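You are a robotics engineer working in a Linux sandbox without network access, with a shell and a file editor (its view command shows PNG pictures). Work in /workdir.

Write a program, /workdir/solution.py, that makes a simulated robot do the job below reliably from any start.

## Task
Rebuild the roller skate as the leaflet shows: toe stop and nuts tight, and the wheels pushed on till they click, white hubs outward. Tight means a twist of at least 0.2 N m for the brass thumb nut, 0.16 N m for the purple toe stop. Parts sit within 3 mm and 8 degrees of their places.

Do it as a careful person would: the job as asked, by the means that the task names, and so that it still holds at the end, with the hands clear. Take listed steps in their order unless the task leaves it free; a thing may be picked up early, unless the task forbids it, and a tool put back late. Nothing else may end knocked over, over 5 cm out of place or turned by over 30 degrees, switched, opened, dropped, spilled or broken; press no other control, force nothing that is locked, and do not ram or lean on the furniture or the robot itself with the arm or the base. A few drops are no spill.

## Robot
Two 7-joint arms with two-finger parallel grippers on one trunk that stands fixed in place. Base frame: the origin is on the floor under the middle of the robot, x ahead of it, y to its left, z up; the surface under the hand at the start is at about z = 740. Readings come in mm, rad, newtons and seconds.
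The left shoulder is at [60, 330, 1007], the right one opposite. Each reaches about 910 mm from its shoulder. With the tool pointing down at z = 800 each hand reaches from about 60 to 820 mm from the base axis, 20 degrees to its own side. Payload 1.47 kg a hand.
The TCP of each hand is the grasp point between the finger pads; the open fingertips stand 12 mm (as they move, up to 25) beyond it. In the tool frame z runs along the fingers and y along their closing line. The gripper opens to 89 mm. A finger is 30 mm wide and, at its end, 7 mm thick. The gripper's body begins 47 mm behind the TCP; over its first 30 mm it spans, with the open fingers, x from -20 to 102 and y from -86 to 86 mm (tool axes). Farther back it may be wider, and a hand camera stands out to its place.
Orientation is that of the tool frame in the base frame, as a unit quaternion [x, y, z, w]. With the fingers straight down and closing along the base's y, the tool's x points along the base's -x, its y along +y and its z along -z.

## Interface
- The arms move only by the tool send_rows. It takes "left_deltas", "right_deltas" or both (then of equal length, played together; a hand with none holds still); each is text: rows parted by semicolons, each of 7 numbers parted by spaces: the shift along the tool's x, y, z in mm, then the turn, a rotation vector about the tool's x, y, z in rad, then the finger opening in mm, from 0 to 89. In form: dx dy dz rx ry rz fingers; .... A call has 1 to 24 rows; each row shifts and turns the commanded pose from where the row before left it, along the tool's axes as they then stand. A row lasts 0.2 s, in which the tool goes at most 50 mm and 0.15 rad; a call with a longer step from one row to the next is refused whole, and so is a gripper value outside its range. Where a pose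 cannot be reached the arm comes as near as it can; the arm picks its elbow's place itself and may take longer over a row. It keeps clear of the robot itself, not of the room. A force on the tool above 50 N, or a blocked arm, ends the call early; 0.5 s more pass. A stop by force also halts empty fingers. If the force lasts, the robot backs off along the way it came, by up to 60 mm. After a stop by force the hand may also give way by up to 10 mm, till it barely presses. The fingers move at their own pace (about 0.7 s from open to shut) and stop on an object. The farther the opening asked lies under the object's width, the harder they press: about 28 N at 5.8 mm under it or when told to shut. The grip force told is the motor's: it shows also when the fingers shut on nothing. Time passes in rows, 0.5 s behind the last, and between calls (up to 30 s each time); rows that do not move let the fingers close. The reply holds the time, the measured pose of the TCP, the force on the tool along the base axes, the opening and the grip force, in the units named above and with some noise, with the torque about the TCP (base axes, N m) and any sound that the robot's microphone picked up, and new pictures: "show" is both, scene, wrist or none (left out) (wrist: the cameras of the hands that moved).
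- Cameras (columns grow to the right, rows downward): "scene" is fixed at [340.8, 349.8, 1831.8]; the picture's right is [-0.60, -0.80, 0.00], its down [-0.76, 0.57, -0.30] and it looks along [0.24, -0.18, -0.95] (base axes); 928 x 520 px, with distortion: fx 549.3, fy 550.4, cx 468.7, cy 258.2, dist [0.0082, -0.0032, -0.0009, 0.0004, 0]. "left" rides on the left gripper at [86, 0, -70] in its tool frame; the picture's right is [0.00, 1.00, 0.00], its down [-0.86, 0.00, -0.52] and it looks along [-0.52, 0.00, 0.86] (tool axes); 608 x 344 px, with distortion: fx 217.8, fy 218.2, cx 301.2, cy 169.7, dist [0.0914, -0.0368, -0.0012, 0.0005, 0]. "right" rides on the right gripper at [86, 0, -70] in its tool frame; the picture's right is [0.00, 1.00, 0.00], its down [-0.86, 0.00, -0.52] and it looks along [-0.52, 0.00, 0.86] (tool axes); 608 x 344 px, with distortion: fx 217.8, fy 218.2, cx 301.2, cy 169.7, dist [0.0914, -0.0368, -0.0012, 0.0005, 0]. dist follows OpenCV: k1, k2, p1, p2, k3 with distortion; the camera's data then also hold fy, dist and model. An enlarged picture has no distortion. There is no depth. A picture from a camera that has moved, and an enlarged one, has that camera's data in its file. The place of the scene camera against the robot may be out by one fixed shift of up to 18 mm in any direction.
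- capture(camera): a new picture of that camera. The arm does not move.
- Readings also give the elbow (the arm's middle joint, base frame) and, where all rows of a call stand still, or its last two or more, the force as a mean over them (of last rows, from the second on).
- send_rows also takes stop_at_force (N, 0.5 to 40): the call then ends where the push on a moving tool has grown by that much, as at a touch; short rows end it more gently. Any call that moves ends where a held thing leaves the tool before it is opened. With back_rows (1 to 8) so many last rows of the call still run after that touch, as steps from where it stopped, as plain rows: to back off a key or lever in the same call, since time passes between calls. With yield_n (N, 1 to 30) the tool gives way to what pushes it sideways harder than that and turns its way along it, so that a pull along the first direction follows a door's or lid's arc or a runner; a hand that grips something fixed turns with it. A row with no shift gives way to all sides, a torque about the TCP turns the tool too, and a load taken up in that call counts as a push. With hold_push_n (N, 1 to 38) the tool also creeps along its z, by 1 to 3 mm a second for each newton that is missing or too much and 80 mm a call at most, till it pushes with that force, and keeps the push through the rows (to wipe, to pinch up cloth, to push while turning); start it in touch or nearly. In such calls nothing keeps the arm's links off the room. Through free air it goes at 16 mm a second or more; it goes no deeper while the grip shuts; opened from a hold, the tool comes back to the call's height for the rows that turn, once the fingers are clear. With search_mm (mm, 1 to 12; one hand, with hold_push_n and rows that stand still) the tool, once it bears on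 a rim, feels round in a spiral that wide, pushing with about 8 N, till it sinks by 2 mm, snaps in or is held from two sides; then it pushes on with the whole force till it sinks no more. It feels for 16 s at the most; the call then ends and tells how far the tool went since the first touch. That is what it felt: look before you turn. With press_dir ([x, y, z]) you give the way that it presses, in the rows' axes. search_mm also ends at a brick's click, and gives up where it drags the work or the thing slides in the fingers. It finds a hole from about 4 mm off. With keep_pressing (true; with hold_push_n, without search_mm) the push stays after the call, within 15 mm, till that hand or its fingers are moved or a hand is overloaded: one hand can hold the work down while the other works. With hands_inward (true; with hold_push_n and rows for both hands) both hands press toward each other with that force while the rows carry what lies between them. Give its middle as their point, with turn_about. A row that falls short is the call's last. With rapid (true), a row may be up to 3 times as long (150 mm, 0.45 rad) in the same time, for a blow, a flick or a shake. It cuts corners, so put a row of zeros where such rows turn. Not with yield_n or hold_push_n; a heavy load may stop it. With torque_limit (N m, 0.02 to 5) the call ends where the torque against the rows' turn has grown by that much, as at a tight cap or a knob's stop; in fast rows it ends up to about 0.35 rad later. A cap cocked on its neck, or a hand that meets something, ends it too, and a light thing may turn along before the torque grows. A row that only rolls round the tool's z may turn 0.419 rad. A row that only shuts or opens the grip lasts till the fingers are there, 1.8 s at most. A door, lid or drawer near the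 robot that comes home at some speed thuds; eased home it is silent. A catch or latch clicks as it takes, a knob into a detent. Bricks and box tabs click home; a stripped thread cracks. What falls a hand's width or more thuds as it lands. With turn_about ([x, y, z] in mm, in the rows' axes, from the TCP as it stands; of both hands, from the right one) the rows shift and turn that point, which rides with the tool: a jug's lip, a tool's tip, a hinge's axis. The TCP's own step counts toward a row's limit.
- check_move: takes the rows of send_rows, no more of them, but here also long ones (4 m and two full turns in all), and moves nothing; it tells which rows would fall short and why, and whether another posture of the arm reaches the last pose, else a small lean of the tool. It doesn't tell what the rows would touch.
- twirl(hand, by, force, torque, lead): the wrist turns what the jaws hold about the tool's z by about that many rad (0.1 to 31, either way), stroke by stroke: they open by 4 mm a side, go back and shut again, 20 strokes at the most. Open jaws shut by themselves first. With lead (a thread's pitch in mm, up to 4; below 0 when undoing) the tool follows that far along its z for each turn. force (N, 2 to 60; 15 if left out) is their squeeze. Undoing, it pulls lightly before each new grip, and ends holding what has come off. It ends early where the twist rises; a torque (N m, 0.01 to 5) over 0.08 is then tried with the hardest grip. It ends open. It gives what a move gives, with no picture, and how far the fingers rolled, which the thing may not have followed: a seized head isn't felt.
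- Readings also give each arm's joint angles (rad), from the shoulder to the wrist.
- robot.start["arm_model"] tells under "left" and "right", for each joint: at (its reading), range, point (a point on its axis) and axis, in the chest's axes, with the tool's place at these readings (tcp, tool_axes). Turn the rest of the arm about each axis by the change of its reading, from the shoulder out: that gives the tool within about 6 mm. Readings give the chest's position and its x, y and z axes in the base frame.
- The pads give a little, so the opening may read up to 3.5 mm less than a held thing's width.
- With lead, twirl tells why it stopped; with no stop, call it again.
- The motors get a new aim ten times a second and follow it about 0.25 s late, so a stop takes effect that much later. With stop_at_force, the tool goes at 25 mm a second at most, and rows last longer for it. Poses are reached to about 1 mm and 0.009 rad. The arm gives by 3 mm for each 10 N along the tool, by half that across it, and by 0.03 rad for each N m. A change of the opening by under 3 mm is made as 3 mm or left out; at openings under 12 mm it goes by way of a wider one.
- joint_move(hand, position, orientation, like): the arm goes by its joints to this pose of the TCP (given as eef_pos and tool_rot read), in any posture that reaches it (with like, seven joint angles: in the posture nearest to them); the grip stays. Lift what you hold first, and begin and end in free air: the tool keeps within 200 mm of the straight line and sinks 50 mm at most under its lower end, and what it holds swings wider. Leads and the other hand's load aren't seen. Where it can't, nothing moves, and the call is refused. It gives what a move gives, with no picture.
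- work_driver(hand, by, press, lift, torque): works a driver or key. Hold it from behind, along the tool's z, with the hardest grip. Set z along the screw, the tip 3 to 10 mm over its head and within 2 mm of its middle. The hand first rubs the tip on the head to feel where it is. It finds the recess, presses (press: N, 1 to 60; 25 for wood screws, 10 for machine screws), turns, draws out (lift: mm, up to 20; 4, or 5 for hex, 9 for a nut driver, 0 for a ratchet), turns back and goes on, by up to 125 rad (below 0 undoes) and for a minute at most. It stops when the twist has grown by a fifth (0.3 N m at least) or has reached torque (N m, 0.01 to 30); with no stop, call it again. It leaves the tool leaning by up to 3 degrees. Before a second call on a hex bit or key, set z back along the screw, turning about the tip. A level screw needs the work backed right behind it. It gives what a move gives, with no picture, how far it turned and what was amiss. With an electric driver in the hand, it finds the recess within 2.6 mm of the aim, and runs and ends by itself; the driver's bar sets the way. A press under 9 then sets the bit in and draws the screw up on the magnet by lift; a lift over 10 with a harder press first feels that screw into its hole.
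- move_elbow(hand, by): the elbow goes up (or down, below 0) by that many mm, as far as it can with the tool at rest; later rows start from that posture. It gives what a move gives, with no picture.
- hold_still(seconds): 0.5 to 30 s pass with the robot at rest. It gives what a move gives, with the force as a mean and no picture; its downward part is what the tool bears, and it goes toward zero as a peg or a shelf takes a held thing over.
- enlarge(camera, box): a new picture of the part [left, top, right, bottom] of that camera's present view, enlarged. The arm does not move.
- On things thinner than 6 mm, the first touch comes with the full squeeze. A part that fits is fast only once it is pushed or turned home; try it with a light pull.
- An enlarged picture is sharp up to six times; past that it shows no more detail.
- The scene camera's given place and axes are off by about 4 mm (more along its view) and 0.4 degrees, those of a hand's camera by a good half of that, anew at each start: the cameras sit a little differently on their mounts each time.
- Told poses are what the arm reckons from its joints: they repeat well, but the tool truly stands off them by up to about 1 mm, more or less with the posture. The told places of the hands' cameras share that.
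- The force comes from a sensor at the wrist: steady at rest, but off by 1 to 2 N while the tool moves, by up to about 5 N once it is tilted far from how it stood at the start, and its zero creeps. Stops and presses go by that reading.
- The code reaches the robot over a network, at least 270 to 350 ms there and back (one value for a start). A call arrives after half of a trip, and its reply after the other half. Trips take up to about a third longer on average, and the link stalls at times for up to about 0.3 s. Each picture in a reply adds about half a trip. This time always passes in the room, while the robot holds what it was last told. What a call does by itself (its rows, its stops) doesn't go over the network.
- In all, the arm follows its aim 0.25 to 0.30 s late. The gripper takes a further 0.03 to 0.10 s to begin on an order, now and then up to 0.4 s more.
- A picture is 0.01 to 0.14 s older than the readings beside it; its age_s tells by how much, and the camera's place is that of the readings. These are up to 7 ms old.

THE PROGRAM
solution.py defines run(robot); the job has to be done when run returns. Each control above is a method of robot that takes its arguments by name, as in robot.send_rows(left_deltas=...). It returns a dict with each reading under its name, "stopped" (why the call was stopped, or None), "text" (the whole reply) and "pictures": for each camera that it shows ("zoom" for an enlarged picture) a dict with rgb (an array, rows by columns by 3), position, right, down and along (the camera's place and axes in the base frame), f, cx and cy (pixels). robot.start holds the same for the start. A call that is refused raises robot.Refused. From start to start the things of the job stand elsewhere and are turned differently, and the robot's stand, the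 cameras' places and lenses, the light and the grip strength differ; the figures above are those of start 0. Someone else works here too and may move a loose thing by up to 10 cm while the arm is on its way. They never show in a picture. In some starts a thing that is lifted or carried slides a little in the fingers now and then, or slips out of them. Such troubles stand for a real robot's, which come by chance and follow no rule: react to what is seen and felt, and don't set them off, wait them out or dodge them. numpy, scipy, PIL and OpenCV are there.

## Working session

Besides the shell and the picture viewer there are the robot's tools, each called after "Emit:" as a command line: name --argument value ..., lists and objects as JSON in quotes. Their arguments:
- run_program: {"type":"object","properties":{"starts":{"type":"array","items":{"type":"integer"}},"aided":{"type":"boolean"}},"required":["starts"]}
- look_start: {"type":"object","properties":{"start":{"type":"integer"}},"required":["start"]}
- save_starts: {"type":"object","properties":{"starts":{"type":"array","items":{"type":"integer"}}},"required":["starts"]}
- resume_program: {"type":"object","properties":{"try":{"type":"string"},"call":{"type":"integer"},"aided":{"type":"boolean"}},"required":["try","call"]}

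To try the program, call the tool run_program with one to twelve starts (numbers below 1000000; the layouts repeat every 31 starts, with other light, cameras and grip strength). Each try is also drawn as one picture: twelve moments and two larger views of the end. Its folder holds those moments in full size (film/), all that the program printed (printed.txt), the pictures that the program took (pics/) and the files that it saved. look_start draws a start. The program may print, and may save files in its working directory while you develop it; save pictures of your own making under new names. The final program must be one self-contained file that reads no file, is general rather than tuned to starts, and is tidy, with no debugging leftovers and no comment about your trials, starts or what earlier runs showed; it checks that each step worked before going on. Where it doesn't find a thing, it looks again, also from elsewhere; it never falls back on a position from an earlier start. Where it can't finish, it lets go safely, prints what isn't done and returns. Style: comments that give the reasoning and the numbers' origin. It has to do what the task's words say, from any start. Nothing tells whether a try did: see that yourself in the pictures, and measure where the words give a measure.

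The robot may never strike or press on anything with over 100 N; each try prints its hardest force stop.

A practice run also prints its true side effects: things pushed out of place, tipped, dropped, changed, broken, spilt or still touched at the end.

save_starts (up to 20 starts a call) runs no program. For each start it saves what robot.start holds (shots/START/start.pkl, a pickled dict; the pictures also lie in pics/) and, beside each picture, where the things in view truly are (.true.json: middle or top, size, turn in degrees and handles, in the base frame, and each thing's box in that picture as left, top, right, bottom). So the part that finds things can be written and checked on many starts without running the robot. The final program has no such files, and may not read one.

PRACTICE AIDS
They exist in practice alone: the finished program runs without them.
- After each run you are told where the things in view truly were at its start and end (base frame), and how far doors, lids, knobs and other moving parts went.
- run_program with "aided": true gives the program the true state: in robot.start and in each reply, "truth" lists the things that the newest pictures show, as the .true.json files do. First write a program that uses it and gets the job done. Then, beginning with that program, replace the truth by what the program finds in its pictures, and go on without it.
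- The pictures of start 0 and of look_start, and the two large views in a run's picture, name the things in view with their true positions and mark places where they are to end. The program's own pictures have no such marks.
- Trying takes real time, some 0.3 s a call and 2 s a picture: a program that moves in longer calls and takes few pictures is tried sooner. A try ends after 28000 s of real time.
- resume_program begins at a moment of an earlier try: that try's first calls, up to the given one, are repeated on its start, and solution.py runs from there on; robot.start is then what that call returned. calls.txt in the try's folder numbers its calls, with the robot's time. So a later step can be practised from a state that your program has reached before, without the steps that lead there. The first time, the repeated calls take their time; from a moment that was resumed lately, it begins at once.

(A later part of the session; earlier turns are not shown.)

```bash
cd /workdir/dev; sed -n 1,420p job.py
```

```text
# ---------------------------------------------------------------- the bench

class Bench:
    """What stands where on the table, and how the arms get about over it."""

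    def __init__(self, robot):
        self.robot = robot
        self.arms = [Arm(robot, 'left'), Arm(robot, 'right')]
        self.busy = None        # the arm that is over the work
        self.skate = None       # its pose
        self.boards = []        # their poses
        self.fixtures = [box((-2000, 2000), (-2000, 2000), (0, TABLE_Z))]
        self.parts = []

    def over_pins(self):
        return self.skate[2, 3] + KINGPIN_TOP

    def top_under(self, point):
        on_board = any(s.distance(np.r_[point[:2], TABLE_Z + 1]) < 0 for s in self.fixtures)
        return TABLE_Z + BOARD_THICKNESS * on_board

    def assembly(self):
        """The solids of the skate and of the parts on it."""
        return SKATE.placed(self.skate) + [s for part in self.parts if part.slot for s in part.solids()]

    def solids(self):
        """The solids of all things whose places are known."""
        return self.fixtures + SKATE.placed(self.skate) + [s for p in self.parts if p.T is not None for s in p.solids()]

    def room(self, kind, T):
        """The gap between a part at T and the nearest thing; below 0 if they overlap."""
        return min(solid.distance(apply(T, kind.skin)).min() for solid in self.solids())

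    def high(self):
        """A height of the TCP from which a joint move, which may sink 50 mm, clears the kingpins."""
        return self.over_pins() + 85

    def raised(self, T, points):
        """The pose T, lifted if need be till these points of its frame clear the kingpins."""
        return shifted(T, max(self.over_pins() + 18 - apply(T, points)[:, 2].min(), 0) * Z)

    def ways_out(self, kind, T):
        """Lists of shifts that take a part at T to where it can go straight up, from under the skate or an axle."""
        x, _, z = apply(inverse(self.skate), T[:3, 3])
        away = (T[:3, 3] - apply(self.skate, (np.clip(x, -88, 100), 0, 0))) * (1, 1, 0)  # from the sole's middle line
        on_skate, off = z > -50, np.linalg.norm(away)
        if z > 15 or off > 110 + kind.radius or on_skate and off < 10:  # on top of things, far off, or on a pin
            return [[0 * Z]]
        column = apply(T, kind.skin[::3]) + np.arange(25, 230, 12)[:, None, None] * Z
        steps = np.outer(range(0, 121, 12), unit(away))
        rooms = [min(solid.distance(column + step).min() for solid in self.assembly()) for step in steps]
        ends = {np.argmax(np.r_[rooms[:-1], np.inf] > need) for need in ((-1, 20, 40) if on_skate else (20,))}
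        lift = (1 if on_skate else 25) * Z  # just off the sole, or over the boards' pegs
        return [[0 * Z, *(lift + steps[:end + 1])] if end else [0 * Z] for end in sorted(ends)]

    def rise(self, arm):
        """Straight up, and at the end a little inward, for reach."""
        inward = unit((arm.chain.shoulder - arm.aim[:3, 3]) * (1, 1, 0))
        for slanted in (45, 400):  # slanted all the way if the arm is stretched already
            up = self.high() - arm.aim[2, 3]
            straight = shifted(arm.aim, max(up - slanted, 0) * Z)
            if up < 3 or not arm.move(straight, shifted(straight, min(up, slanted) * (Z + 0.6 * inward)), rest=False):
                return

    def park(self, arm, aside=45):
        """Out of the other arm's way: as high as at the start, and some degrees to its own side of the skate."""
        azimuth = bearing(self.skate[:3, 3] - arm.chain.shoulder) + math.copysign(rad(aside), arm.chain.shoulder[1])
        at = arm.chain.shoulder + 420 * spin(azimuth * Z)[:, 0]
        arm.swing(pose((at[0], at[1], TABLE_Z + 370), tilted(azimuth, 0.5)))

    def use(self, arm):
        """Lifts the arm that worked last, and parks it if it is the other one's turn."""
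        if self.busy:
            self.rise(self.busy)
            if self.busy is not arm:
                self.park(self.busy)
        self.busy = arm

    def overlook(self, point):
        """Brings the nearer hand's camera high above the point, leaning so as to look past the fingers."""
        arm = min(self.arms, key=lambda a: np.linalg.norm(point - a.chain.shoulder))
        self.use(arm)
        way = (point - arm.chain.shoulder) * (1, 1, 0)
        R = tilted(bearing(way), 0.45)
        at = arm.chain.shoulder + unit(way) * min(np.linalg.norm(way), 700) - R @ arm.mount[:3, 3]
        arm.swing(pose((at[0], at[1], self.high()), R))
        if arm.opening < OPEN:
            arm.fingers(OPEN)
        return arm

    # ------------------------------------------------------------ finding the kit

    def survey(self):
        """Finds boards and toe stop roughly by their colours, then measures everything from close above."""
        views = [View(picture) for picture in self.robot.start['pictures'].values()]
        spots = [spot for view in views for spot in spot_boards(view)]
        for aside in (45, 25, 60):  # the arms hide things, so all three cameras look again with the arms elsewhere
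            self.skate = self.between(spots)
            for arm in self.arms:
                self.park(arm, aside)
            views += [View(self.robot.capture(camera=name)['pictures'][name]) for name in ('scene', 'left', 'right')]
            spots += [spot for view in views[-3:] for spot in spot_boards(view)]
            if {side for _, _, side in spots} == {-1, 1}:
                break
        for arm in self.arms:
            arm.find_camera()
        self.skate = self.between(spots)
        self.find_skate()
        for side in (1, -1):
            self.find_board([T for _, T, s in sorted(spots, key=lambda spot: -spot[0]) if s == side], side)
        purple = [p for view in views for p in blobs(view, 'purple', TABLE_Z + 20, 600, 2500)]
        toe_stop = Part(TOE_STOP, pose(min(purple, key=lambda p: np.linalg.norm(p - self.skate[:3, 3]),
                                           default=self.skate[:3, 3])))
        self.parts.append(toe_stop)
        self.hunt(toe_stop)

    def between(self, spots):
        """Where to look for the skate first: between the boards, or else a board's length beside the one."""
        best = {side: T for _, T, side in sorted(spots, key=lambda spot: spot[0])}
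        points = [apply(T, (0, -300 * side * (len(best) == 1), 0)) for side, T in best.items()]
        points = points or [arm.T[:3, 3] + 300 * X for arm in self.arms]
        return pose(np.r_[np.mean(points, 0)[:2], TABLE_Z + PLATE_HEIGHT])

    def find_skate(self):
        likeliest = self.skate[:3, 3]
        across = np.cross(Z, unit(likeliest * (1, 1, 0)))
        for aside in (0, 120, -120, 240, -240):
            point = likeliest + aside * across
            arm = self.overlook(point)
            guesses = [pose(point, spin(yaw * Z)) for yaw in np.radians(np.arange(0, 360, 4))]
            _, T = recognise(SKATE, guesses, [arm.look()], 140, (4, 4, 3, 0.002, 0.002, 0.05))
            views = [arm.look(around(apply(T, (x, 0, 25)), 75)) for x in (-65, 55)]
            score, T = best_fit(SKATE, [shifted(T, h * Z) for h in (-3, 0, 3)], views, (3, 3, 3, 0.002, 0.002, 0.02))
            print('skate', round(score, 2), T[:3, 3], deg(T)); [save_fit('skate', v, [(SKATE, T)], f'{score:.2f}') for v in views]  #D
            if score > 0.45:
                self.skate = T
                return
        raise Defeat('the skate is not to be seen')

    def find_board(self, spots, side):
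        """Fits a board with all that is on it; a part that is not where it should be shows when it is taken."""
        parts, board = board_layout(side)
        whole = Shape(board.solids + [s for kind, T in parts for s in kind.shape.placed(T)])
        for spot in spots[:4]:
            # From beyond the wheels the camera sees their hubs as well.
            arm = self.overlook(apply(spot, (-55, side * 60, 0)))
            view = arm.look(apply(spot, [(x, side * y, 0) for x in (-175, 65) for y in (-170, 180)]))
            guesses = [turned(spot, yaw * Z, spot[:3, 3]) for yaw in np.radians(np.arange(-10, 11, 1.5))]
            score, T = recognise(whole, guesses, [view], 40, (4, 4, 0.3, FIXED, FIXED, 0.03))
            print('board', side, round(score, 2), T[:3, 3], deg(T)); save_fit('board', view, [(whole, T)], f'{score:.2f}')  #D
            if score > 0.35:
                self.boards.append(T)
                self.fixtures += board.placed(T)
                self.parts += [Part(kind, white_side_out(view, T @ P) if kind is WHEEL else T @ P) for kind, P in parts]
                return
        raise Defeat('a board of parts is not to be seen')

    def hunt(self, part, on_pin=()):
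        """Finds a loose part however it lies: on the table, on the skate, or in one of the poses `on_pin`."""
        part.T, near, level = None, part.last[:3, 3], TABLE_Z + BOARD_THICKNESS + 5
        # These looks overlap, and see behind the skate for each other.
        points = [np.r_[apply(self.skate, (x, y, 0))[:2], level]
                  for x in (-170, 20, 210) for y in range(-640, 641, 183)]
        points += [np.r_[near[:2], level], self.skate[:3, 3]]
        points.sort(key=lambda point: np.linalg.norm((point - near) * (1, 1, 0.3)))
        score, T = 0.0, None
        for found in (found for point in points for found in self.sightings(part.kind, point, on_pin)):
            score, T = max((score, T), found, key=first)
            if score > 0.48:  # other things imitate a part up to about 0.4
                break
        if score < 0.35:
            raise Defeat(f'a {part.kind.name} is not to be found')
        # A ring's faces are alike. The nut's only look so: it is taken to lie as it was last, till its thread tells.
        up = part.last[:3, 2] if part.kind is NUT else T[:3, 2] if part.kind.two_sided else Z
        part.T = part.last = T if T[:3, 2] @ up >= 0 else T @ OVER

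    def in_place(self, part):
        """Whether a loose part is still to be seen where it was."""
        view = self.overlook(part.T[:3, 3]).look(around(apply(part.T, part.kind.middle), part.kind.radius + 15))
        score, T = recognise(part.kind.shape, [part.T], [view], 5, (3, 3, 2, 0.03, 0.03, 0.03))
        print('  stock', part.kind.name, round(score, 2), part.T[:3, 3], T[:3, 3] - part.T[:3, 3]); save_fit('stock ' + part.kind.name, view, [(part.kind.shape, T)], f'{score:.2f}')  #D
        return score > 0.3

    def round_up(self, on_pin):
        """Finds the missing parts. A heavy one may have knocked others off their places, so all are then checked."""
        missing = [part for part in self.parts if part.T is None]
        suspect = [part for part in self.parts if part.T is not None and not part.slot
                   and any(lost.kind in (TRUCK, WHEEL, TOE_STOP) for lost in missing) and not self.in_place(part)]
        for part in suspect:
            part.T = None
        for part in missing:
            self.hunt(part, on_pin)
        for part in suspect:
            with contextlib.suppress(Defeat):  # it may only be hidden under what fell
                self.hunt(part)
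            part.T = part.last

    def sightings(self, kind, point, on_pin):
        """What may be a stray part of this kind round the point, as (support, pose), the likeliest first."""
        arm, on_skate = self.overlook(point), point[2] > TABLE_Z + 50
        wide, stand = arm.look(around(point, 150)), arm.aim
        known = [s for part in self.parts if part.T is not None and not part.slot for s in part.solids()]
        strange = strangeness(wide, kind, point, self.boards, known + ([] if on_skate else self.assembly()))
        like = [part.T[:3, 3] for part in self.parts if part.kind is kind and part.T is not None]
        if on_skate:  # steel on steel has no tint of its own, so all of the plate is searched
            places = [(list(on_pin), 8)] + [(kind.lies(apply(self.skate, (x, 0, -2))), 50) for x in (-80, 0, 80)]
        else:
            places = [(kind.lies(np.r_[spot[:2], self.top_under(spot)]), 10 + kind.radius / 2)
                      for spot in suspects(wide, strange, kind, point)]
        print('  wide', kind.name, point, [(p[0][0][:3, 3].round()).tolist() for p in places if p[0]]); save_fit('wide ' + kind.name, wide, [])  #D

        def stray(T):
            if kind is WASHER and abs(T[2, 2]) < 0.4:  # any two lines would pass for a washer on its edge
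                return False
            uv = wide.project(apply(T, 0.85 * kind.skin + 0.15 * kind.middle))
            columns, rows = uv[wide.inside(uv)].astype(int).T
            return strange[rows, columns].sum() > 0.2 * len(uv) and all(np.linalg.norm(T[:3, 3] - p) > 12 for p in like)
        for lies, reach in (place for place in places if place[0]):
            view = arm.look(around(apply(lies[0], kind.middle), kind.radius + reach + 8))
            _, T = recognise(kind.shape, lies, [view], reach, LEANING, 3, stray)
            if T is None:
                continue
            score, T = recognise(kind.shape, [T] + kind.tumbles(T), [view], 10, LEANING)
            print('  stray', round(score, 2), T[:3, 3], T[2, :3]); save_fit('stray ' + kind.name, view, [(kind.shape, T)], f'{score:.2f}')  #D
            if score > 0.33:
                score, T = self.measure(kind, T, view, lies)
                print('  room', round(self.room(kind, T), 1), stray(T))  #D
                if stray(T) and abs(self.room(kind, T)) < 6:  # a real part neither floats nor sinks into things
                    yield score, T
                arm.move(stand)

    def measure(self, kind, T, view, lies):
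        """A second look from 150 mm aside gives a part's height, and tells if it is level like one of the `lies`."""
        arm, middle, screens = self.busy, apply(T, kind.middle), self.assembly()
        over, inward = np.r_[middle[:2], view.eye[2]], unit((arm.chain.shoulder - middle) * (1, 1, 0))

        def merit(way):
            """Best along a level hole, to see a wheel's hub; rather inward; and with nothing in between."""
            other = arm.view_from(shifted(arm.aim, over + 150 * way - view.eye))
            hidden = np.any([s.hides(other.eye, apply(T, kind.skin)) for s in screens + other.screens], 0).mean()
            apart = min(np.linalg.norm(other.eye - view.eye) / 50, 3)
            return abs(way @ T[:3, 2]) + 0.5 * way @ inward - 4 * hidden + apart
        arm.move(shifted(arm.aim, over + 150 * max((turn[:3, 0] for turn in TURNS), key=merit) - view.eye))
        views = [view, arm.look(around(middle, kind.radius + 20))]
        along = (middle - view.eye) / (middle[2] - view.eye[2])
        _, T = best_fit(kind.shape, [shifted(T, h * along) for h in range(-15, 36, 5)], views, LEANING, pull=12)
        leaning = recognise(kind.shape, [T] + kind.tumbles(T), views, 8, LEANING)
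        middle = apply(leaning[1], kind.middle)
        level = (3, 3, 3) + (0.1 if kind is TRUCK else 0.005,) * 2 + (0.1,)
        score, T = recognise(kind.shape, [shifted(L, middle - apply(L, kind.middle)) for L in lies], views, 8, level)
        print('  two looks', round(score, 2), T[:3, 3], T[2, :3], 'leaning', round(leaning[0], 2), leaning[1][:3, 3], leaning[1][2, :3])  #D
        leans = leaning[0] > score + 0.05
        score, T = leaning if leans else (score, T)
        lowest = min(apply(T, kind.skin), key=lambda point: point[2])
        air, room = lowest[2] - self.top_under(lowest if leans else middle), self.room(kind, T)
        print('  air', round(air, 1))  #D
        if -6 < air < (0 if leans else 3):  # it rests on a top, whose height is known better
            T = shifted(T, -air * along)
        elif 0 < room < 8:  # it rests on something, and the two looks may be this far out
            T = shifted(T, -room * along)
        [save_fit('stray2 ' + kind.name, v, [(kind.shape, T)], f'{score:.2f}') for v in views]  #D
        if kind is WHEEL:
            T = white_side_out(max(views, key=lambda v: abs(unit(v.eye - middle) @ T[:3, 2])), T)
        return score, T


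# ---------------------------------------------------------------- the job

Plan = collections.namedtuple('Plan', 'cost arm grip pick way place arc')


class Job(Bench):
    def __init__(self, robot):
        super().__init__(robot)
        self.slots = leaflet()
        self.held, self.grip = None, None  # the part in the busy hand, and its grip as last measured
        self.failed = []        # the plans that went wrong for the present slot
        self.drags = []         # from where, and which way, parts have been dragged
        self.flaws = []         # what is amiss with parts that are fitted

    # ------------------------------------------------------------ planning

    def seat(self, slot):
        """The pose of a part that sits in the slot."""
        if slot.host is None:
            return self.skate @ slot.T
        return (slot.host.part.T if slot.host.part else self.seat(slot.host)) @ slot.T

    def planner(self, arm, up_to=None):
        """A planner among all that is known; the slots `up_to` this one count as filled."""
        solids = self.solids()
        for slot in self.slots[:self.slots.index(up_to) + 1] if up_to else ():
            solids += [] if slot.part else slot.kind.shape.placed(self.seat(slot))
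        return Planner(arm, solids, self.skate[:3, 0])

    def picks(self, arm, part, grips):
        """For each grip, the cost of taking the part so, and the part's pose and way out that go with it."""
        sides = [part.T] if part.kind.two_sided or part.T[2, 2] > 0.8 else [part.T, part.T @ OVER]
        stands = [side @ turn for side in sides for turn in turns_of(part.kind)]
        own = [grip.cost + 2 * sum(plan.arm is arm and plan.grip is grip for plan in self.failed) for grip in grips]
        options = []
        for way in self.ways_out(part.kind, part.T):
            up = [way[-1] + h * Z for h in np.linspace(0, self.over_pins() + 50 - part.T[2, 3] - way[-1][2], 7)]
            found = self.planner(arm).best(part.kind, stands, grips, SPREAD, way[:-1] + up)
            options.append([(cost + more, stands[k], way) for cost, (more, k) in zip(own, found)])
        return [min(ways, key=first) for ways in zip(*options)]

    def places(self, arm, slot, grips):
        """For each grip, the cost of fitting the part so, its turn in the slot, and the arc of a screwing stroke."""
        kind, seat, planner, turns = slot.kind, self.seat(slot), self.planner(arm, slot), turns_of(slot.kind)
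        if kind in THREADS:
            up = THREADS[kind].length * Z
            found = planner.widest([shifted(seat @ turn, up) for turn in turns], grips, [-up])
            return [(cost, turns[k], arc) for cost, k, arc in found]
        way = [h * seat[:3, 2] for h in np.linspace(0, slot.entry + 15, 3)]
        if kind is WHEEL:
            way += [way[-1] + h * Z for h in (30, 65)]
        found = planner.best(kind, [seat @ turn for turn in turns], grips, LET_GO, way)
        return [(cost, turns[k], 0.0) for cost, k in found]

    def choose(self, slot, grips):
        """The part for this slot and its plan, such that the like parts still suit the like slots."""
        parts = [p for p in self.parts if p.kind is slot.kind and not p.slot]
        slots = [s for s in self.slots if s.kind is slot.kind and not s.part]
        picks = {arm: [self.picks(arm, part, grips) for part in parts] for arm in self.arms}
        places = {arm: [self.places(arm, s, grips) for s in slots] for arm in self.arms}
        plans = [[min((Plan(pick[0] + place[0], arm, grip, *pick[1:], *place[1:]) for arm in self.arms
                       for grip, pick, place in zip(grips, picks[arm][i], places[arm][j])),
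                      key=first) for j in range(len(slots))] for i in range(len(parts))]
        costs = np.minimum([[plan.cost for plan in row] for row in plans], 1e3)
        costs[:, 0] *= 1.01  # between equals the present slot gets the easier part
        costs[:, 0] -= [1e4 * (part.T[2, 3] > TABLE_Z + 100) for part in parts]  # one lying on the skate goes first
        i = linear_sum_assignment(costs.T)[1][0]
        return parts[i], plans[i][0]

    def rest(self, arm, grip, slot):
        """Where to lay down a part held so, as (cost, its pose): as upright as can be, near the arm that fits it."""
        kind, planner = slot.kind, self.planner(arm)
        slot.fitter = slot.fitter or min(self.arms, key=lambda a: min(map(first, self.places(a, slot, GRIPS[kind]))))
        spots = [(0, apply(board, (-48, y, 0))) for board in self.boards for y in (-70, 70)]  # a free strip
        spots.append((3, apply(self.skate, (-200, 0, TABLE_Z - self.skate[2, 3]))))  # in easy reach, but near the edge
        shoulder = slot.fitter.chain.shoulder
        rests = [(cost + awkwardness(up) + drop / 3 + 2 * (np.linalg.norm(spot - shoulder) / 550) ** 4,
                  kind.lying(up, spot + drop * Z, yaw)) for up in ups_within_reach(grip)[:4] for cost, spot in spots
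                 for drop in (2, 9) for yaw in np.radians(np.arange(0, 360, 30))]
        # What is let go on its rim had better roll along the table than toward its edge.
        rests = [(cost + 6 * abs(T[:3, 2] @ self.skate[:3, 1]), T) for cost, T in rests
                 if planner.room_for(apply(T, kind.skin)) > 1 and len(self.ways_out(kind, T)[0]) == 1]
        if not rests:
            return np.inf, None
        costs, stands = zip(*rests)
        cost, k = planner.best(kind, stands, [grip], LET_GO, [h * Z for h in np.linspace(0, 200, 5)], costs)[0]
        return cost, stands[k]

    def meeting(self, giver, taker, kind, held):
        """How the other hand can take over a part that is `held` so, as (cost, its grip, the part's pose then)."""
        solids = finger_solids(held.width) + finger_solids(held.width + LET_GO) + HAND_BODY
        by_giver = Planner(taker, [s.moved(held.T) for s in solids], np.zeros(3))
        hand, limbs = hand_points(kind.width, kind.width + SPREAD), np.full((2, 3), 1e3)
        # It comes onto the part's top, and from well opposite the first hand.
        grips = [grip._replace(T=turn @ grip.T) for grip in MORE_GRIPS[kind] for turn in turns_of(kind)[::9]]
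        grips = [(grip.cost + 3 * (1 + grip.T[:3, 2] @ held.T[:3, 2])
                  + by_giver.crowding(grip.T, limbs, hand, np.outer((0, -30, -70, -130), grip.T[:3, 2])), grip)
                 for grip in grips if grip.T[2, 2] < -0.75 and grip.T[:3, 2] @ held.T[:3, 2] < -0.2]
        # It is passed over the table, in line with the kit, where the farther arm has the shortest way.
        spots = sorted(apply(self.skate, [(-60, y, 0) for y in range(-480, 481, 80)]),
                       key=lambda spot: max(np.linalg.norm(spot - arm.chain.shoulder) for arm in self.arms))[:3]
        across, best = frame(taker.chain.shoulder - giver.chain.shoulder), (np.inf, None, None)
        for own, grip in sorted(grips, key=first)[:4]:
            hands = [(giver, held.T), (taker, grip.T)]
            hands += [(arm, T @ pose(-130 * Z)) for arm, T in hands]
            points = np.concatenate([apply(T, hand[0][::9]) for _, T in hands])
            line_up = frame(held.T[:3, 2] - grip.T[:3, 2]).T  # the line from wrist to wrist lies about across the robot
            poses = np.array([self.raised(pose(spot, spin(yaw * Z) @ across @ turn[:3, :3] @ line_up), points)
                              for spot in spots for yaw in (-0.5, 0, 0.5) for turn in TURNS])
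            costs = own + sum(self.planner(arm).strain(poses @ T)[0] for arm, T in hands) / 2
            costs += (poses[:, 2, 3] - self.over_pins()) / 60  # the lower, the less harm if it falls
            best = min(best, (costs.min(), grip, poses[costs.argmin()]), key=first)
        return best

    # ------------------------------------------------------------ taking and carrying

    def take(self, part, plan):
        """Looks at the part from close above, where it may have been moved from just now, and grips it."""
        arm, kind, width = plan.arm, part.kind, plan.grip.width
        outline, tips = apply(plan.pick, kind.skin), skin(finger_solids(width), 30)

        def way_in(tool, room):
            """From where the fingertips are `room` over the part and over the tallest one, a wheel on a board."""
            back = [shifted(tool, drawn_back(kind, tool) + shift) for shift in plan.way[::-1]]
            up = max(TABLE_Z + 68, outline[:, 2].max()) + room - apply(back[0], tips)[:, 2].min()
            return shifted(back[0], max(up, 0) * Z), *back, tool
        self.use(arm)
        part.T, above = None, way_in(plan.pick @ plan.grip.T, 10)[0]
        arm.swing(shifted(above, max(self.high() - above[2, 3], 0) * Z))
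        arm.opening = width + SPREAD
        arm.move(above)
        view = arm.look(np.concatenate([outline + 10 * d for d in (X, -X, Y, -Y)]))
        screens = self.assembly() if plan.pick[2, 3] > TABLE_Z + 100 else []
        guesses = [T for _, T in search(kind.shape, plan.pick, view, 12, screens, count=2)]
        yaw = 0.05 if abs(plan.pick[2, 2]) < 0.9 or kind is TRUCK else FIXED
        score, T = best_fit(kind.shape, guesses, [view], (3, 3, 1.5, FIXED, FIXED, yaw), screens)
        print('  pick', kind.name, round(score, 2), T is not None and (T[:3, 3], T[:3, 3] - plan.pick[:3, 3], deg(T @ inverse(plan.pick)))); save_fit('pick ' + kind.name, view, [(kind.shape, T)] if score else [], f'{score:.2f}')  #D
        self.failed.append(plan)  # should it come to another attempt, that prefers another grip
        if score < 0.35:
            raise Trouble(f'the {kind.name} is not where it was')
        # One picture tells the distance less well than the known height does.
        T = shifted(T, (T[:3, 3] - view.eye) * (plan.pick[2, 3] - T[2, 3]) / (T[2, 3] - view.eye[2]))
        if kind is WHEEL and white_side_out(view, T) is not T:
            part.T = part.last = T @ OVER
            raise Trouble('the wheel has its white hub on the other side')
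        tool = T @ plan.grip.T
        if arm.move(*way_in(tool, 0), stop_at_force=5) and np.linalg.norm(arm.T[:3, 3] - tool[:3, 3]) > 2.5:
            raise Trouble(f'the fingers met something over the {kind.name}')
        usual = any(grip is plan.grip for grip in GRIPS[kind])
        if not usual and apply(tool, tips)[:, 2].min() < self.top_under(tool[:3, 3]) + 6:
            # To hold what lies this low, the tips must brush the top. They grow as they shut.
            arm.press(-Z, 3)
```

```bash
cd /workdir/dev; sed -n 420,860p job.py
```

```text
            arm.press(-Z, 3)
            arm.move(shifted(arm.aim, (fingertip(width) - fingertip(arm.gap) + 0.3) * Z))
        arm.fingers(0)
        self.held, self.grip = part, plan.grip._replace(T=inverse(T) @ arm.T)
        if abs(arm.gap + 1 - width) > 3:
            gap = arm.gap
            self.release(SPREAD)
            raise Trouble(f'the fingers closed to {gap} mm on the {kind.name}')
        if len(plan.way) > 1:
            arm.move(*[shifted(arm.aim, shift) for shift in plan.way[1:]], step=13)

    def release(self, room=LET_GO):
        arm, kind, self.held = self.busy, self.held.kind, None
        arm.fingers(self.grip.width + room)
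        if drawn_back(kind, arm.aim).any():
            arm.move(shifted(arm.aim, drawn_back(kind, arm.aim)), step=11)

    def check_hold(self):
        part = self.held
        part.last = self.busy.T @ inverse(self.grip.T)
        if self.busy.gap < 0.6 * self.grip.width - 1:
            self.held = None
            raise Trouble(f'the {part.kind.name} slipped out of the fingers')

    def carry(self, goal):
        """Takes the tool straight up, over the kingpins, and down to the goal."""
        arm = self.busy
        hand = skin(finger_solids(self.grip.width) + HAND_BODY, 30)
        load = np.r_[apply(inverse(self.grip.T), self.held.kind.skin), hand]
        start, end = self.raised(arm.aim, load), self.raised(goal, load)
        # On the way it takes the turns that the joints pass, so that the last joint never runs into its stop.
        turns = arm.chain.forward(np.linspace(arm.joints, arm.chain.solve(end[None])[0][0], 5))[0][:, :3, :3]
        way = [self.raised(pose(p, R), load) for p, R in zip(np.linspace(start[:3, 3], end[:3, 3], 5), turns)][1:-1]
        stopped = arm.move(shifted(arm.aim, 5 * Z), shifted(arm.aim, 18 * Z), start, *way, end, goal)
        self.check_hold()
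        if stopped == OUT_OF_REACH:  # the arm has wound itself up on the way, and a joint move unwinds it
            self.rise(arm)
            arm.swing(shifted(end, max(self.high() - end[2, 3], 0) * Z))
            stopped = arm.move(goal)
            self.check_hold()
        if stopped:
            raise Trouble(f'the way with the {self.held.kind.name} ended early: {stopped}')

    def lay_down(self, slot):
        cost, rest = self.rest(self.busy, self.grip, slot)
        if cost == np.inf:
            raise Defeat(f'there is no place to put the {self.held.kind.name} down')
        print('  lay down', self.busy.name, round(cost, 2), rest[:3, 3], rest[2, :3])  #D
        self.carry(shifted(rest, 25 * Z) @ self.grip.T)
        self.busy.move(rest @ self.grip.T, stop_at_force=4)
        self.held.last = rest
        self.release()

    def hand_over(self, grip, meeting):
        """Holds the part out over the table, where the other hand takes it by this grip."""
        giver, kind = self.busy, self.held.kind
        taker = next(arm for arm in self.arms if arm is not giver)
        self.carry(meeting @ self.grip.T)
        T = self.measure_held(giver.look(apply(giver.T @ inverse(self.grip.T), 1.4 * kind.skin - 0.4 * kind.middle)))
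        ready = T @ grip.T @ pose(-130 * Z)
        taker.fingers(grip.width + SPREAD)
        taker.swing(shifted(ready, 70 * Z))
        taker.move(ready)
        if not taker.move(T @ grip.T, stop_at_force=5):
            taker.fingers(0)
        print('  handed', taker.gap, taker.force, giver.force, (inverse(T @ grip.T) @ taker.T)[:3, 3])  #D
        if abs(taker.gap + 1 - grip.width) < 3:
            giver.fingers(self.grip.width + LET_GO)
            idle, self.busy, self.grip = giver, taker, grip._replace(T=self.grip.T @ inverse(giver.T) @ taker.T)
        else:
            taker.fingers(grip.width + SPREAD)
            idle = taker
        idle.move(idle.aim @ pose(-40 * Z), step=11, rest=False)
        idle.move(idle.aim @ pose(-90 * Z), shifted(idle.aim @ pose(-90 * Z), 70 * Z))
        self.park(idle)
        self.check_hold()

    def drag(self, part, grips):
        """For a part that none of the grips can get at: the shut fingers bear on it and draw it to where one can."""
        kind, T, options = part.kind, part.T, []
        body = apply(T, kind.skin)
        top = body[body[:, 2] > body[:, 2].max() - 1.5].mean(0)
        stands = [shifted(turn, top + 3 * Z) for turn in TURNS]
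        for way in (length * turn[:3, 0] for turn in TURNS[::3] for length in (35, 70)):
            part.T = shifted(T, way)
            then = min(30, *(cost for arm in self.arms for cost, *_ in self.picks(arm, part, grips)))
            then += 40 * sum(np.linalg.norm(at - top) < 10 and to @ unit(way) > 0.8 for at, to in self.drags)  # in vain
            part.T = None
            for arm in self.arms:
                planner = self.planner(arm)
                blocked = sum(planner.room_for(body + 3 * Z + share * way) < 0.5 for share in (0.3, 0.6, 1))
                shifts = [0 * way, way / 2] + [way + h * Z for h in range(0, 201, 50)]
                found = planner.best(WASHER, stands, FINGERTIPS, 6, shifts)
                options += [(then + 20 * blocked + cost + grip.cost, arm, stands[k] @ grip.T, way)
                            for grip, (cost, k) in zip(FINGERTIPS, found)]
        cost, arm, tool, way = min(options, key=first)
        if cost == np.inf:
            raise Defeat(f'a {kind.name} lies where the fingers cannot get at it')
        print('== turn: drag', kind.name, arm.name, round(cost, 1), top, way, tool[:3, 2])  #D
        self.use(arm)
        arm.fingers(0)
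        arm.swing(shifted(tool, way + max(self.high() - tool[2, 3], 0) * Z))
        arm.move(shifted(tool, way + 6 * Z))  # it comes in by the way that it leaves
        arm.move(shifted(tool, 6 * Z), step=11)
        arm.press(-Z, 7)
        arm.move(shifted(arm.aim, way), step=3, hold_push_n=4, press_dir=(-arm.T[2, :3]).tolist())
        arm.aim, part.last = arm.T, shifted(T, way)
        self.drags.append((top, unit(way)))

    def turn_over(self, part, slot):
        """For a part that lies so that no grip suits its slot: lays it down in a handier way, by one hand or by both.

        If the second hand can fit it at once, it keeps it, and the plan for that is returned.
        """
        kind, options = part.kind, []
        grips = MORE_GRIPS[kind] + ODD_GRIPS[kind]
        for arm, other in (self.arms, self.arms[::-1]):
            picks = zip(grips, self.picks(arm, part, grips))
            plans = sorted((Plan(cost, arm, grip, *how, None, 0.0) for grip, (cost, *how) in picks if cost < np.inf),
                           key=first)
            for plan in sorted(plans, key=lambda plan: plan.cost + awkwardness(ups_within_reach(plan.grip)[0]))[:6]:
                options.append((plan.cost + self.rest(arm, plan.grip, slot)[0], plan, None, None))
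            meetings = ((*self.meeting(arm, other, kind, plan.grip), plan) for plan in plans[:20])
            for cost, grip, meeting, plan in itertools.islice((m for m in meetings if m[0] < np.inf), 4):
                options.append((plan.cost + cost + self.rest(other, grip, slot)[0], plan, (grip, meeting), None))
                more, *place = self.places(other, slot, [grip])[0]
                then = Plan(more, other, grip, None, None, *place)  # fitting it at once saves another pick
                options.append((plan.cost + cost + more - 4, plan, (grip, meeting), then))
        cost, plan, passing, then = min(options, key=first, default=(np.inf, None, None, None))
        if cost == np.inf:
            return self.drag(part, grips)
        print(f'== turn over {kind.name}: {plan.arm.name} cost {cost:.2f} w {plan.grip.width} z {(plan.pick @ plan.grip.T)[:3, 2]}', passing[1][:3, 3] if passing else '', 'fit' if then else '')  #D
        self.take(part, plan)
        if passing:
            self.hand_over(*passing)
        if then and self.busy is then.arm:
            return then
        return self.lay_down(slot)

    # ------------------------------------------------------------ fitting

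    def sight_pose(self, slot, turn):
        """The tool's pose with the part just off the pin, and shifted aside till the camera sees the pin's end."""
        seat, grip = self.seat(slot), self.grip.T
        near = shifted(seat @ turn, (slot.entry + 12) * seat[:3, 2])
        rim = apply(seat, slot.pin_end + circle(np.zeros(3), np.eye(3), 7, 3)[0])
        forward = unit(np.cross((near @ grip)[:3, 1], seat[:3, 2]))
        for aside in range(0, 61, 3):
            for angle in (0, 0.5, -0.5, 1, -1, 1.57, -1.57, math.pi):
                T = shifted(near, aside * spin(angle * seat[:3, 2]) @ forward)
                view = self.busy.view_from(T @ grip)
                if not any(s.hides(view.eye, rim).any() for s in slot.kind.shape.placed(T) + view.screens):
                    return T @ grip
        return near @ grip

    def measure_held(self, view):
        """Mostly a part sits as it was gripped. If it has slid, then between the pads and round their middle."""
        arm, kind = self.busy, self.held.kind
        guess, (_, closing, along) = arm.T @ inverse(self.grip.T), arm.T[:3, :3].T
        guesses = [guess] + [T for _, T in search(kind.shape, guess, view, 8, across=view.axes[2])]
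        score, T = best_fit(kind.shape, guesses, [view], (1.5, 1.5, 0.15, 0.004, 0.004, 0.004), axes=view.axes.T)
        pads = arm.T[:3, 3] + (fingertip(arm.gap) - 8) * along
        guesses = [shifted(turned(guess, tilt * closing, pads), -sag * Z)
                   for tilt in np.arange(-0.4, 0.41, 0.1) for sag in (0, 6)]
        roll = 0.15 if kind is TRUCK else 0.03
        if kind is TRUCK:  # its tube can roll as well
            guesses = [turned(G, a * G[:3, 1], apply(G, AXLE)) for G in guesses for a in (-0.25, 0, 0.25)]
        slid = recognise(kind.shape, guesses, [view], 10, (4, 0.5, 4, roll, 0.15, roll), across=view.axes[2],
                         axes=arm.T[:3, :3], pull=14)
        print('  held', round(score, 2), (inverse(guess) @ T)[:3, 3], deg(inverse(guess) @ T), 'slid', round(slid[0], 2), (inverse(guess) @ slid[1])[:3, 3], deg(inverse(guess) @ slid[1]))  #D
        if slid[0] > score + 0.1:  # the extra freedom alone gains up to 0.05, a tilt of 5 degrees 0.14 or more
            score, T = slid
        if score < 0.25:
            save_fit('unseen ' + kind.name, view, [(kind.shape, T)])  #D
            raise Trouble(f'the {kind.name} is not to be made out in the hand')
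        right_way = white_side_out(view, T) if kind is WHEEL else T
        self.grip = self.grip._replace(T=inverse(right_way) @ arm.T)
        if right_way is not T:
            raise Trouble('the wheel is held the wrong way round')
        return T

    def sight(self, slot):
        """Measures the held part and its pin in one picture, so that the errors of arm and camera cancel."""
        arm, kind, seat = self.busy, slot.kind, self.seat(slot)
        shape, host = (TRUCK.shape, slot.host.part.T) if slot.host else (SKATE, self.skate)
        points = [apply(arm.T @ inverse(self.grip.T), kind.skin) + 7 * d for d in (X, -X, Y, -Y)]
        points += [around(apply(seat, slot.pin_end), 16)] + [around(host[:3, 3], 18)] * (kind is WHEEL)
        view = arm.look(np.concatenate(points))
        T = self.measure_held(view)
        screens = kind.shape.placed(T) + [s for p in self.parts if p.slot not in (None, slot.host) for s in p.solids()]
        guesses = [host] + [G for _, G in search(shape, host, view, 7, screens, view.axes[2])]
        host_score, host = best_fit(shape, guesses, [view], (2, 2, 1.5, 0.002, 0.002, 0.01), screens)
        seat = host @ slot.T if host_score > 0.3 else seat
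        pin_score, pin = best_fit(slot.pin, [seat], [view], (0.7, 0.7, 0.1, FIXED, FIXED, FIXED), screens,
                                  pull=6, axes=seat[:3, :3])
        print('  host', round(host_score, 2), seat[:3, 3] - self.seat(slot)[:3, 3], 'pin', round(pin_score, 2), pin[:3, 3] - seat[:3, 3]); save_fit('sight ' + slot.name, view, [(kind.shape, T), (shape, host, screens), (slot.pin, pin, screens)], f'{host_score:.2f} {pin_score:.2f}')  #D
        return pin if pin_score > 0.3 else seat

    def slide_on(self, slot, turn):
        """Slides the held part along its pin till it bears on its seat or thread; returns the seat as sighted."""
        arm = self.busy
        self.carry(self.sight_pose(slot, turn))
        for _ in range(3):
            seat = self.sight(slot) @ turn
            held, out = inverse(self.grip.T), seat[:3, 2]
            stopped = arm.move(*[shifted(seat, (slot.entry + h) * out) @ self.grip.T for h in (9, 3)], step=8)
            self.check_hold()
            if stopped:
                break
            # Heights are measured to about 1.5 mm. A thread begins at the pin's end; a wheel gets stiff near its seat.
            enough = slot.entry + 1.5 if slot.kind in THREADS else 7 if slot.kind is WHEEL else 2.5
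            short = np.inf
            if slot.kind not in THREADS:
                short = (inverse(seat) @ arm.press(-out, int(slot.entry / 3) + 6) @ held)[2, 3]
                print('  pressed', round(short, 2), (inverse(seat) @ arm.T @ held)[:3, 3])  #D
                self.check_hold()
            if short > enough:  # it is caught on a rim, or has to be centred on its thread: feel round
                short = (inverse(seat) @ arm.press(-out, 2, search_mm=3) @ held)[2, 3]
                print('  felt', round(short, 2), (inverse(seat) @ arm.T @ held)[:3, 3])  #D
                self.check_hold()
            if slot.kind in THREADS and short <= enough:
                return shifted(seat, ((arm.T @ held)[:3, 3] - seat[:3, 3]) * (1, 1, 0))  # feel is finer than sight
            # A ring that sticks well down its pin is canted by the fingers, and will drop once they let go.
            will_drop = slot.kind in (WASHER, ORANGE, BLUE) and short < slot.entry - 6
            if will_drop or short <= enough:
                return seat
            arm.move(shifted(arm.aim, (slot.entry + 12 - short) * out), self.sight_pose(slot, turn), step=8)
            self.check_hold()
        raise Trouble(f'the {slot.kind.name} does not go onto its pin')

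    def twist(self, axis, readings=1):
        """The torque that the hand bears about an upright line: a mean, for one reading has 0.02 N m of noise."""
        arm, found = self.busy, []
        for k in range(readings):
            if k:
                arm.send([np.zeros(6)])
            found.append(arm.torque[2] + np.cross(arm.T[:3, 3] - axis, arm.force)[2] / 1000)
        return np.mean(found)

    def tighten(self, kind, axis):
        """Grips a snug part and turns it in small steps, 0.4 rad at most; returns the highest twist, and the angle.

        The robot's own torque stop springs back, so the twist is read at rest. The reading's zero shifts with the
        arm's posture, by up to 0.3 N m a rad, so that is read with open fingers before and after.
        """
        arm, step = self.busy, 0.05
        felt, free = [self.twist(axis, 4)], arm.force
        arm.fingers(0)
        self.check_hold()
        while len(felt) <= 8 and max(felt) - felt[0] < THREADS[kind].twist + 0.14:  # the pads slip at 0.35 N m or more
            arm.move(shifted(turned(arm.aim, -step * Z, axis), 0.2 * (arm.force - free)))  # it gives way sideways
            felt.append(self.twist(axis, 2))
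            print('   step', len(felt) - 1, round(felt[-1] - felt[0], 3), arm.force - free, arm.gap)  #D
        arm.fingers(kind.width + LET_GO)
        zeros = np.linspace(felt[0], self.twist(axis, 4), len(felt))
        print('  tightened', round(max(felt - zeros), 3), 'drift', round(zeros[-1] - zeros[0], 3), len(felt) - 1)  #D
        return max(felt - zeros), step * (len(felt) - 1)

    def feel_top(self, kind):
        """The height of the top of a part between the open fingers, as the shut fingertips feel it."""
        arm = self.busy
        arm.move(shifted(arm.aim, (kind.height + 2) * Z), step=11)
        arm.fingers(0)
        top = apply(arm.press(-Z, 8), skin(finger_solids(0), 30))[:, 2].min()
        arm.move(shifted(arm.aim, 4 * Z))
        arm.fingers(kind.width + LET_GO)
        return top

    def screw(self, slot, plan, seat):
        """Clockwise strokes about the pin: quick ones till the part is snug, then slow ones to the twist."""
        arm, kind, axis = plan.arm, slot.kind, seat[:3, 3]
        tight, pitch, height = THREADS[kind]
        felt = (arm.T @ inverse(self.grip.T))[2, 3] - seat[2, 3]
        grip = shifted(self.grip.T, min(felt - height, 0) * Z)  # the first stroke must not lift it off the thread

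        def turn(begin, end, step, press=0.0, **options):
            angles = np.linspace(begin, end, math.ceil(abs(end - begin) / step + 0.01) + 1)[1:]
            # The hand follows the thread down, as far as that goes.
            heights = np.maximum(height - pitch * np.maximum(angles - begin, 0) / (2 * math.pi), 0) - press
            return arm.move(*[shifted(turned(seat, -a * Z, axis), h * Z) @ grip for a, h in zip(angles, heights)],
                            turn=step + 0.01, **options)

        snug, start, arc, limit, peaks = False, 0.0, plan.arc, 0.14, []
        for stroke in range(90):  # the shortest arc takes about 60
            if snug:
                peak, angle = self.tighten(kind, axis)
                snug, angle = peak > 0.08, start + angle
                if snug:
                    peaks.append(peak)
                else:  # it was the reading's zero that had grown
                    limit += 0.06
                # A margin for the noise, unless several grips on other facets could do no better.
                if peak > tight + 0.07 or len(peaks) == 8:
                    break
            else:
                arm.fingers(0)
                self.check_hold()
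                stopped = turn(0, arc, 0.13 if height > pitch else 0.08, 1.0, torque_limit=limit)
                from_middle = (inverse(seat) @ arm.T @ inverse(grip))[:3, :3] @ spin(arc / 2 * Z)
                angle, loaded = arc / 2 - rotvec_of(from_middle)[2], self.twist(axis)
                if stopped == OUT_OF_REACH:  # the arm has picked another posture than planned: shorter strokes
                    stopped, arc = None, max(angle - 0.1, 0.6)
                print('  stroke', round(height, 2), bool(stopped), round(math.degrees(angle)), (inverse(seat) @ arm.T @ inverse(grip))[:3, 3], 'F', arm.force, arm.gap)  #D
                arm.fingers(kind.width + LET_GO)
                snug = stopped or loaded - self.twist(axis) > 0.1 or height < -pitch
            height -= pitch * angle / (2 * math.pi)
            start = 0.21 * (len(peaks) % 3) if snug else 0.0  # the nut has ten facets: a third of one further each time
            grip = plan.grip.T
            turn(angle + 0.01, start, 0.28, rapid=True)
            if stroke == 0 or stroke % 7 == 0 and not snug:  # the fingers must stay on the nut and off its washer
                off = self.feel_top(kind) - kind.height / 2 - height - seat[2, 3]
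                print('  top', round(off, 2))  #D
                if stroke == 0 and off < -6:  # a nut's thread takes from one side only; else it drops by 9 mm
                    part, self.held = self.held, None
                    part.T = part.last = self.seat(slot) @ OVER
                    raise Trouble(f'the {kind.name} has not taken the thread, so it must be upside down')
                if stroke == 0:  # sight may be 2 mm out
                    seat = shifted(seat, np.clip(off, -3, 3) * Z)
                else:           # the part may lag behind the fingers
                    height += off
                turn(start + 0.01, start, 0.28)
        return max(peaks, default=0.0) > tight + 0.02

    def push_home(self, out):
        """Pushes against `out` harder step by step till it clicks, giving way to what pushes back sideways."""
        arm = self.busy
        start, free, clicks = arm.T[:3, 3], arm.force, arm.clicks
        for _ in range(24):
            push = arm.force @ out
            sideways = arm.force - push * out
            print('  push', round((start - arm.T[:3, 3]) @ out, 2), round(push, 1), sideways)  #D
            if arm.clicks > clicks or push > 43 or (start - arm.T[:3, 3]) @ out > 9:
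                break
            # The arm gives 0.3 to 1 mm a newton, so a step stays under the robot's own stop at 50 N.
            step = min(4 if np.linalg.norm(sideways) < 4 else 2, 0.3 * (48 - push))
            arm.move(shifted(arm.aim, 0.45 * sideways - step * out))
        arm.move(arm.T)
        arm.ease(free)
        return arm.clicks > clicks

    def push_with_fingertips(self, slot):
        """For a wheel that is stiffer than the pads can hold (about 35 N): the shut fingers' corner on its hub."""
        seat, grips = self.seat(slot), GRIPS[WHEEL]
        _, arm, R = min(((cost + grip.cost, arm, (seat @ turn @ grip.T)[:3, :3]) for arm in self.arms
                         for grip, (cost, turn, _) in zip(grips, self.places(arm, slot, grips))), key=first)
        out = seat[:3, 2]
        ready = pose(apply(seat, (0, 0, WHEEL.height / 2 + 18)) - R @ (15, 0, fingertip(0)), R)
        self.use(arm)
        arm.fingers(0)
        arm.swing(shifted(ready, (self.high() - ready[2, 3]) * Z))
        arm.move(ready)
        arm.press(-out, 12)
        clicked = self.push_home(out)
        arm.move(shifted(arm.aim, 15 * out))
        arm.fingers(WHEEL.width + LET_GO)
        return clicked

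    def let_go(self, slot, seat):
        self.release()
        self.busy.move(shifted(self.busy.aim, (35 if slot.kind is WHEEL else 30) * seat[:3, 2]), step=11)

    def check_seated(self, slot, part, seat):
        """Sees in a picture that the part sits in its place."""
        kind = slot.kind
        view = self.busy.look(np.concatenate([apply(seat, kind.skin) + 5 * d for d in (X, -X, Y, -Y)]))
        screens = self.assembly()
        guesses = [seat] + [T for _, T in search(kind.shape, seat, view, 5, screens)]
        score, T = best_fit(kind.shape, guesses, [view], (2, 2, 2, 0.03, 0.03, 0.03), screens)
        print('  seated', round(score, 2), (inverse(seat) @ T)[:3, 3], deg(inverse(seat) @ T)); save_fit('seated ' + slot.name, view, [(kind.shape, T, screens)], f'{score:.2f}')  #D
        if not slot.fast and (score < 0.28 or np.linalg.norm(T[:3, 3] - seat[:3, 3]) > 5):
            raise Trouble(f'the {kind.name} is not on its pin')
        # The two hands may disagree by 5 mm, so the model keeps to the skate's own measures. A truck has some play.
        seat = self.seat(slot)
        play = rotvec_of(T[:3, :3] @ seat[:3, :3].T) * Z * (kind is TRUCK)
        part.T, part.slot, slot.part = turned(seat, play, seat[:3, 3]), slot, part

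    def attempt(self, slot):
        self.round_up([self.seat(slot) @ pose(out * Z) for out in np.linspace(0, slot.entry, 4)])
        part, plan = self.choose(slot, GRIPS[slot.kind])
        if plan.cost > 20:
            part, plan = self.choose(slot, MORE_GRIPS[slot.kind])
        if plan.cost < np.inf:
            print(f'== {slot.name}: {plan.arm.name} cost {plan.cost:.2f} from {part.T[:3, 3]} z {(plan.pick @ plan.grip.T)[:3, 2]} -> {(self.seat(slot) @ plan.place @ plan.grip.T)[:3, 2]} arc {math.degrees(plan.arc):.0f}')  #D
            self.take(part, plan)
        elif not (plan := self.turn_over(part, slot)):
            return
        seat = self.slide_on(slot, plan.place)
        if slot.kind in THREADS:
            slot.fast = self.screw(slot, plan, seat)
        elif slot.kind is WHEEL:
            slot.fast = self.push_home(seat[:3, 2])
        self.let_go(slot, seat)
        if slot.kind is WHEEL and not slot.fast:
            slot.fast = self.push_with_fingertips(slot)
        self.check_seated(slot, part, seat)
        if not slot.fast and slot.kind in (*THREADS, WHEEL):
            self.flaws.append(f'{slot.name} not {"heard to click" if slot.kind is WHEEL else "felt to be tight"}')

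    def fill(self, slot):
        self.failed = []
        for _ in range(12):
            try:
                if self.held:  # after a mishap
                    self.lay_down(slot)
                self.attempt(slot)
            except (Trouble, self.robot.Refused) as trouble:
                print(f'{slot.name}: {trouble}; trying again')
            if slot.part:
                return
        raise Defeat(f'the {slot.name} could not be fitted')

    def inspect(self):
        """A last look from either side: the wheels must still be there, and show their white hubs."""
        for side in (1, -1):
            arm = self.overlook(apply(self.skate, (20, side * 200, 0)))
            view = arm.look(around(apply(self.skate, (0, side * 50, 40)), 110))
            for slot in self.slots:
                if slot.kind is WHEEL and side * slot.part.T[:3, 2] @ self.skate[:3, 1] > 0:
                    score, T = recognise(WHEEL.shape, [slot.part.T], [view], 6, (2, 2, 2, 0.03, 0.03, 0.03))
                    print('  inspect', slot.name, round(score, 2), (inverse(slot.part.T) @ T)[:3, 3]); save_fit('inspect', view, [(WHEEL.shape, T)], f'{score:.2f}')  #D
                    if score < 0.28 or white_side_out(view, T) is not T:
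                        self.flaws.append(f'{slot.name} not seen with its white hub outward')

    def leave(self):
        """Puts down what is still held and takes the hands clear."""
        if self.held:
            with contextlib.suppress(Trouble, Defeat):
                self.lay_down(next(slot for slot in self.slots if not slot.part))
        if self.held:  # as a last resort, straight down till it touches
            self.busy.move(shifted(self.busy.aim, (TABLE_Z - self.busy.aim[2, 3]) * Z), stop_at_force=4)
            self.release()
        self.use(None)

    def undone(self):
        return self.flaws + [f'{slot.name} not fitted' for slot in self.slots if not slot.part]
```

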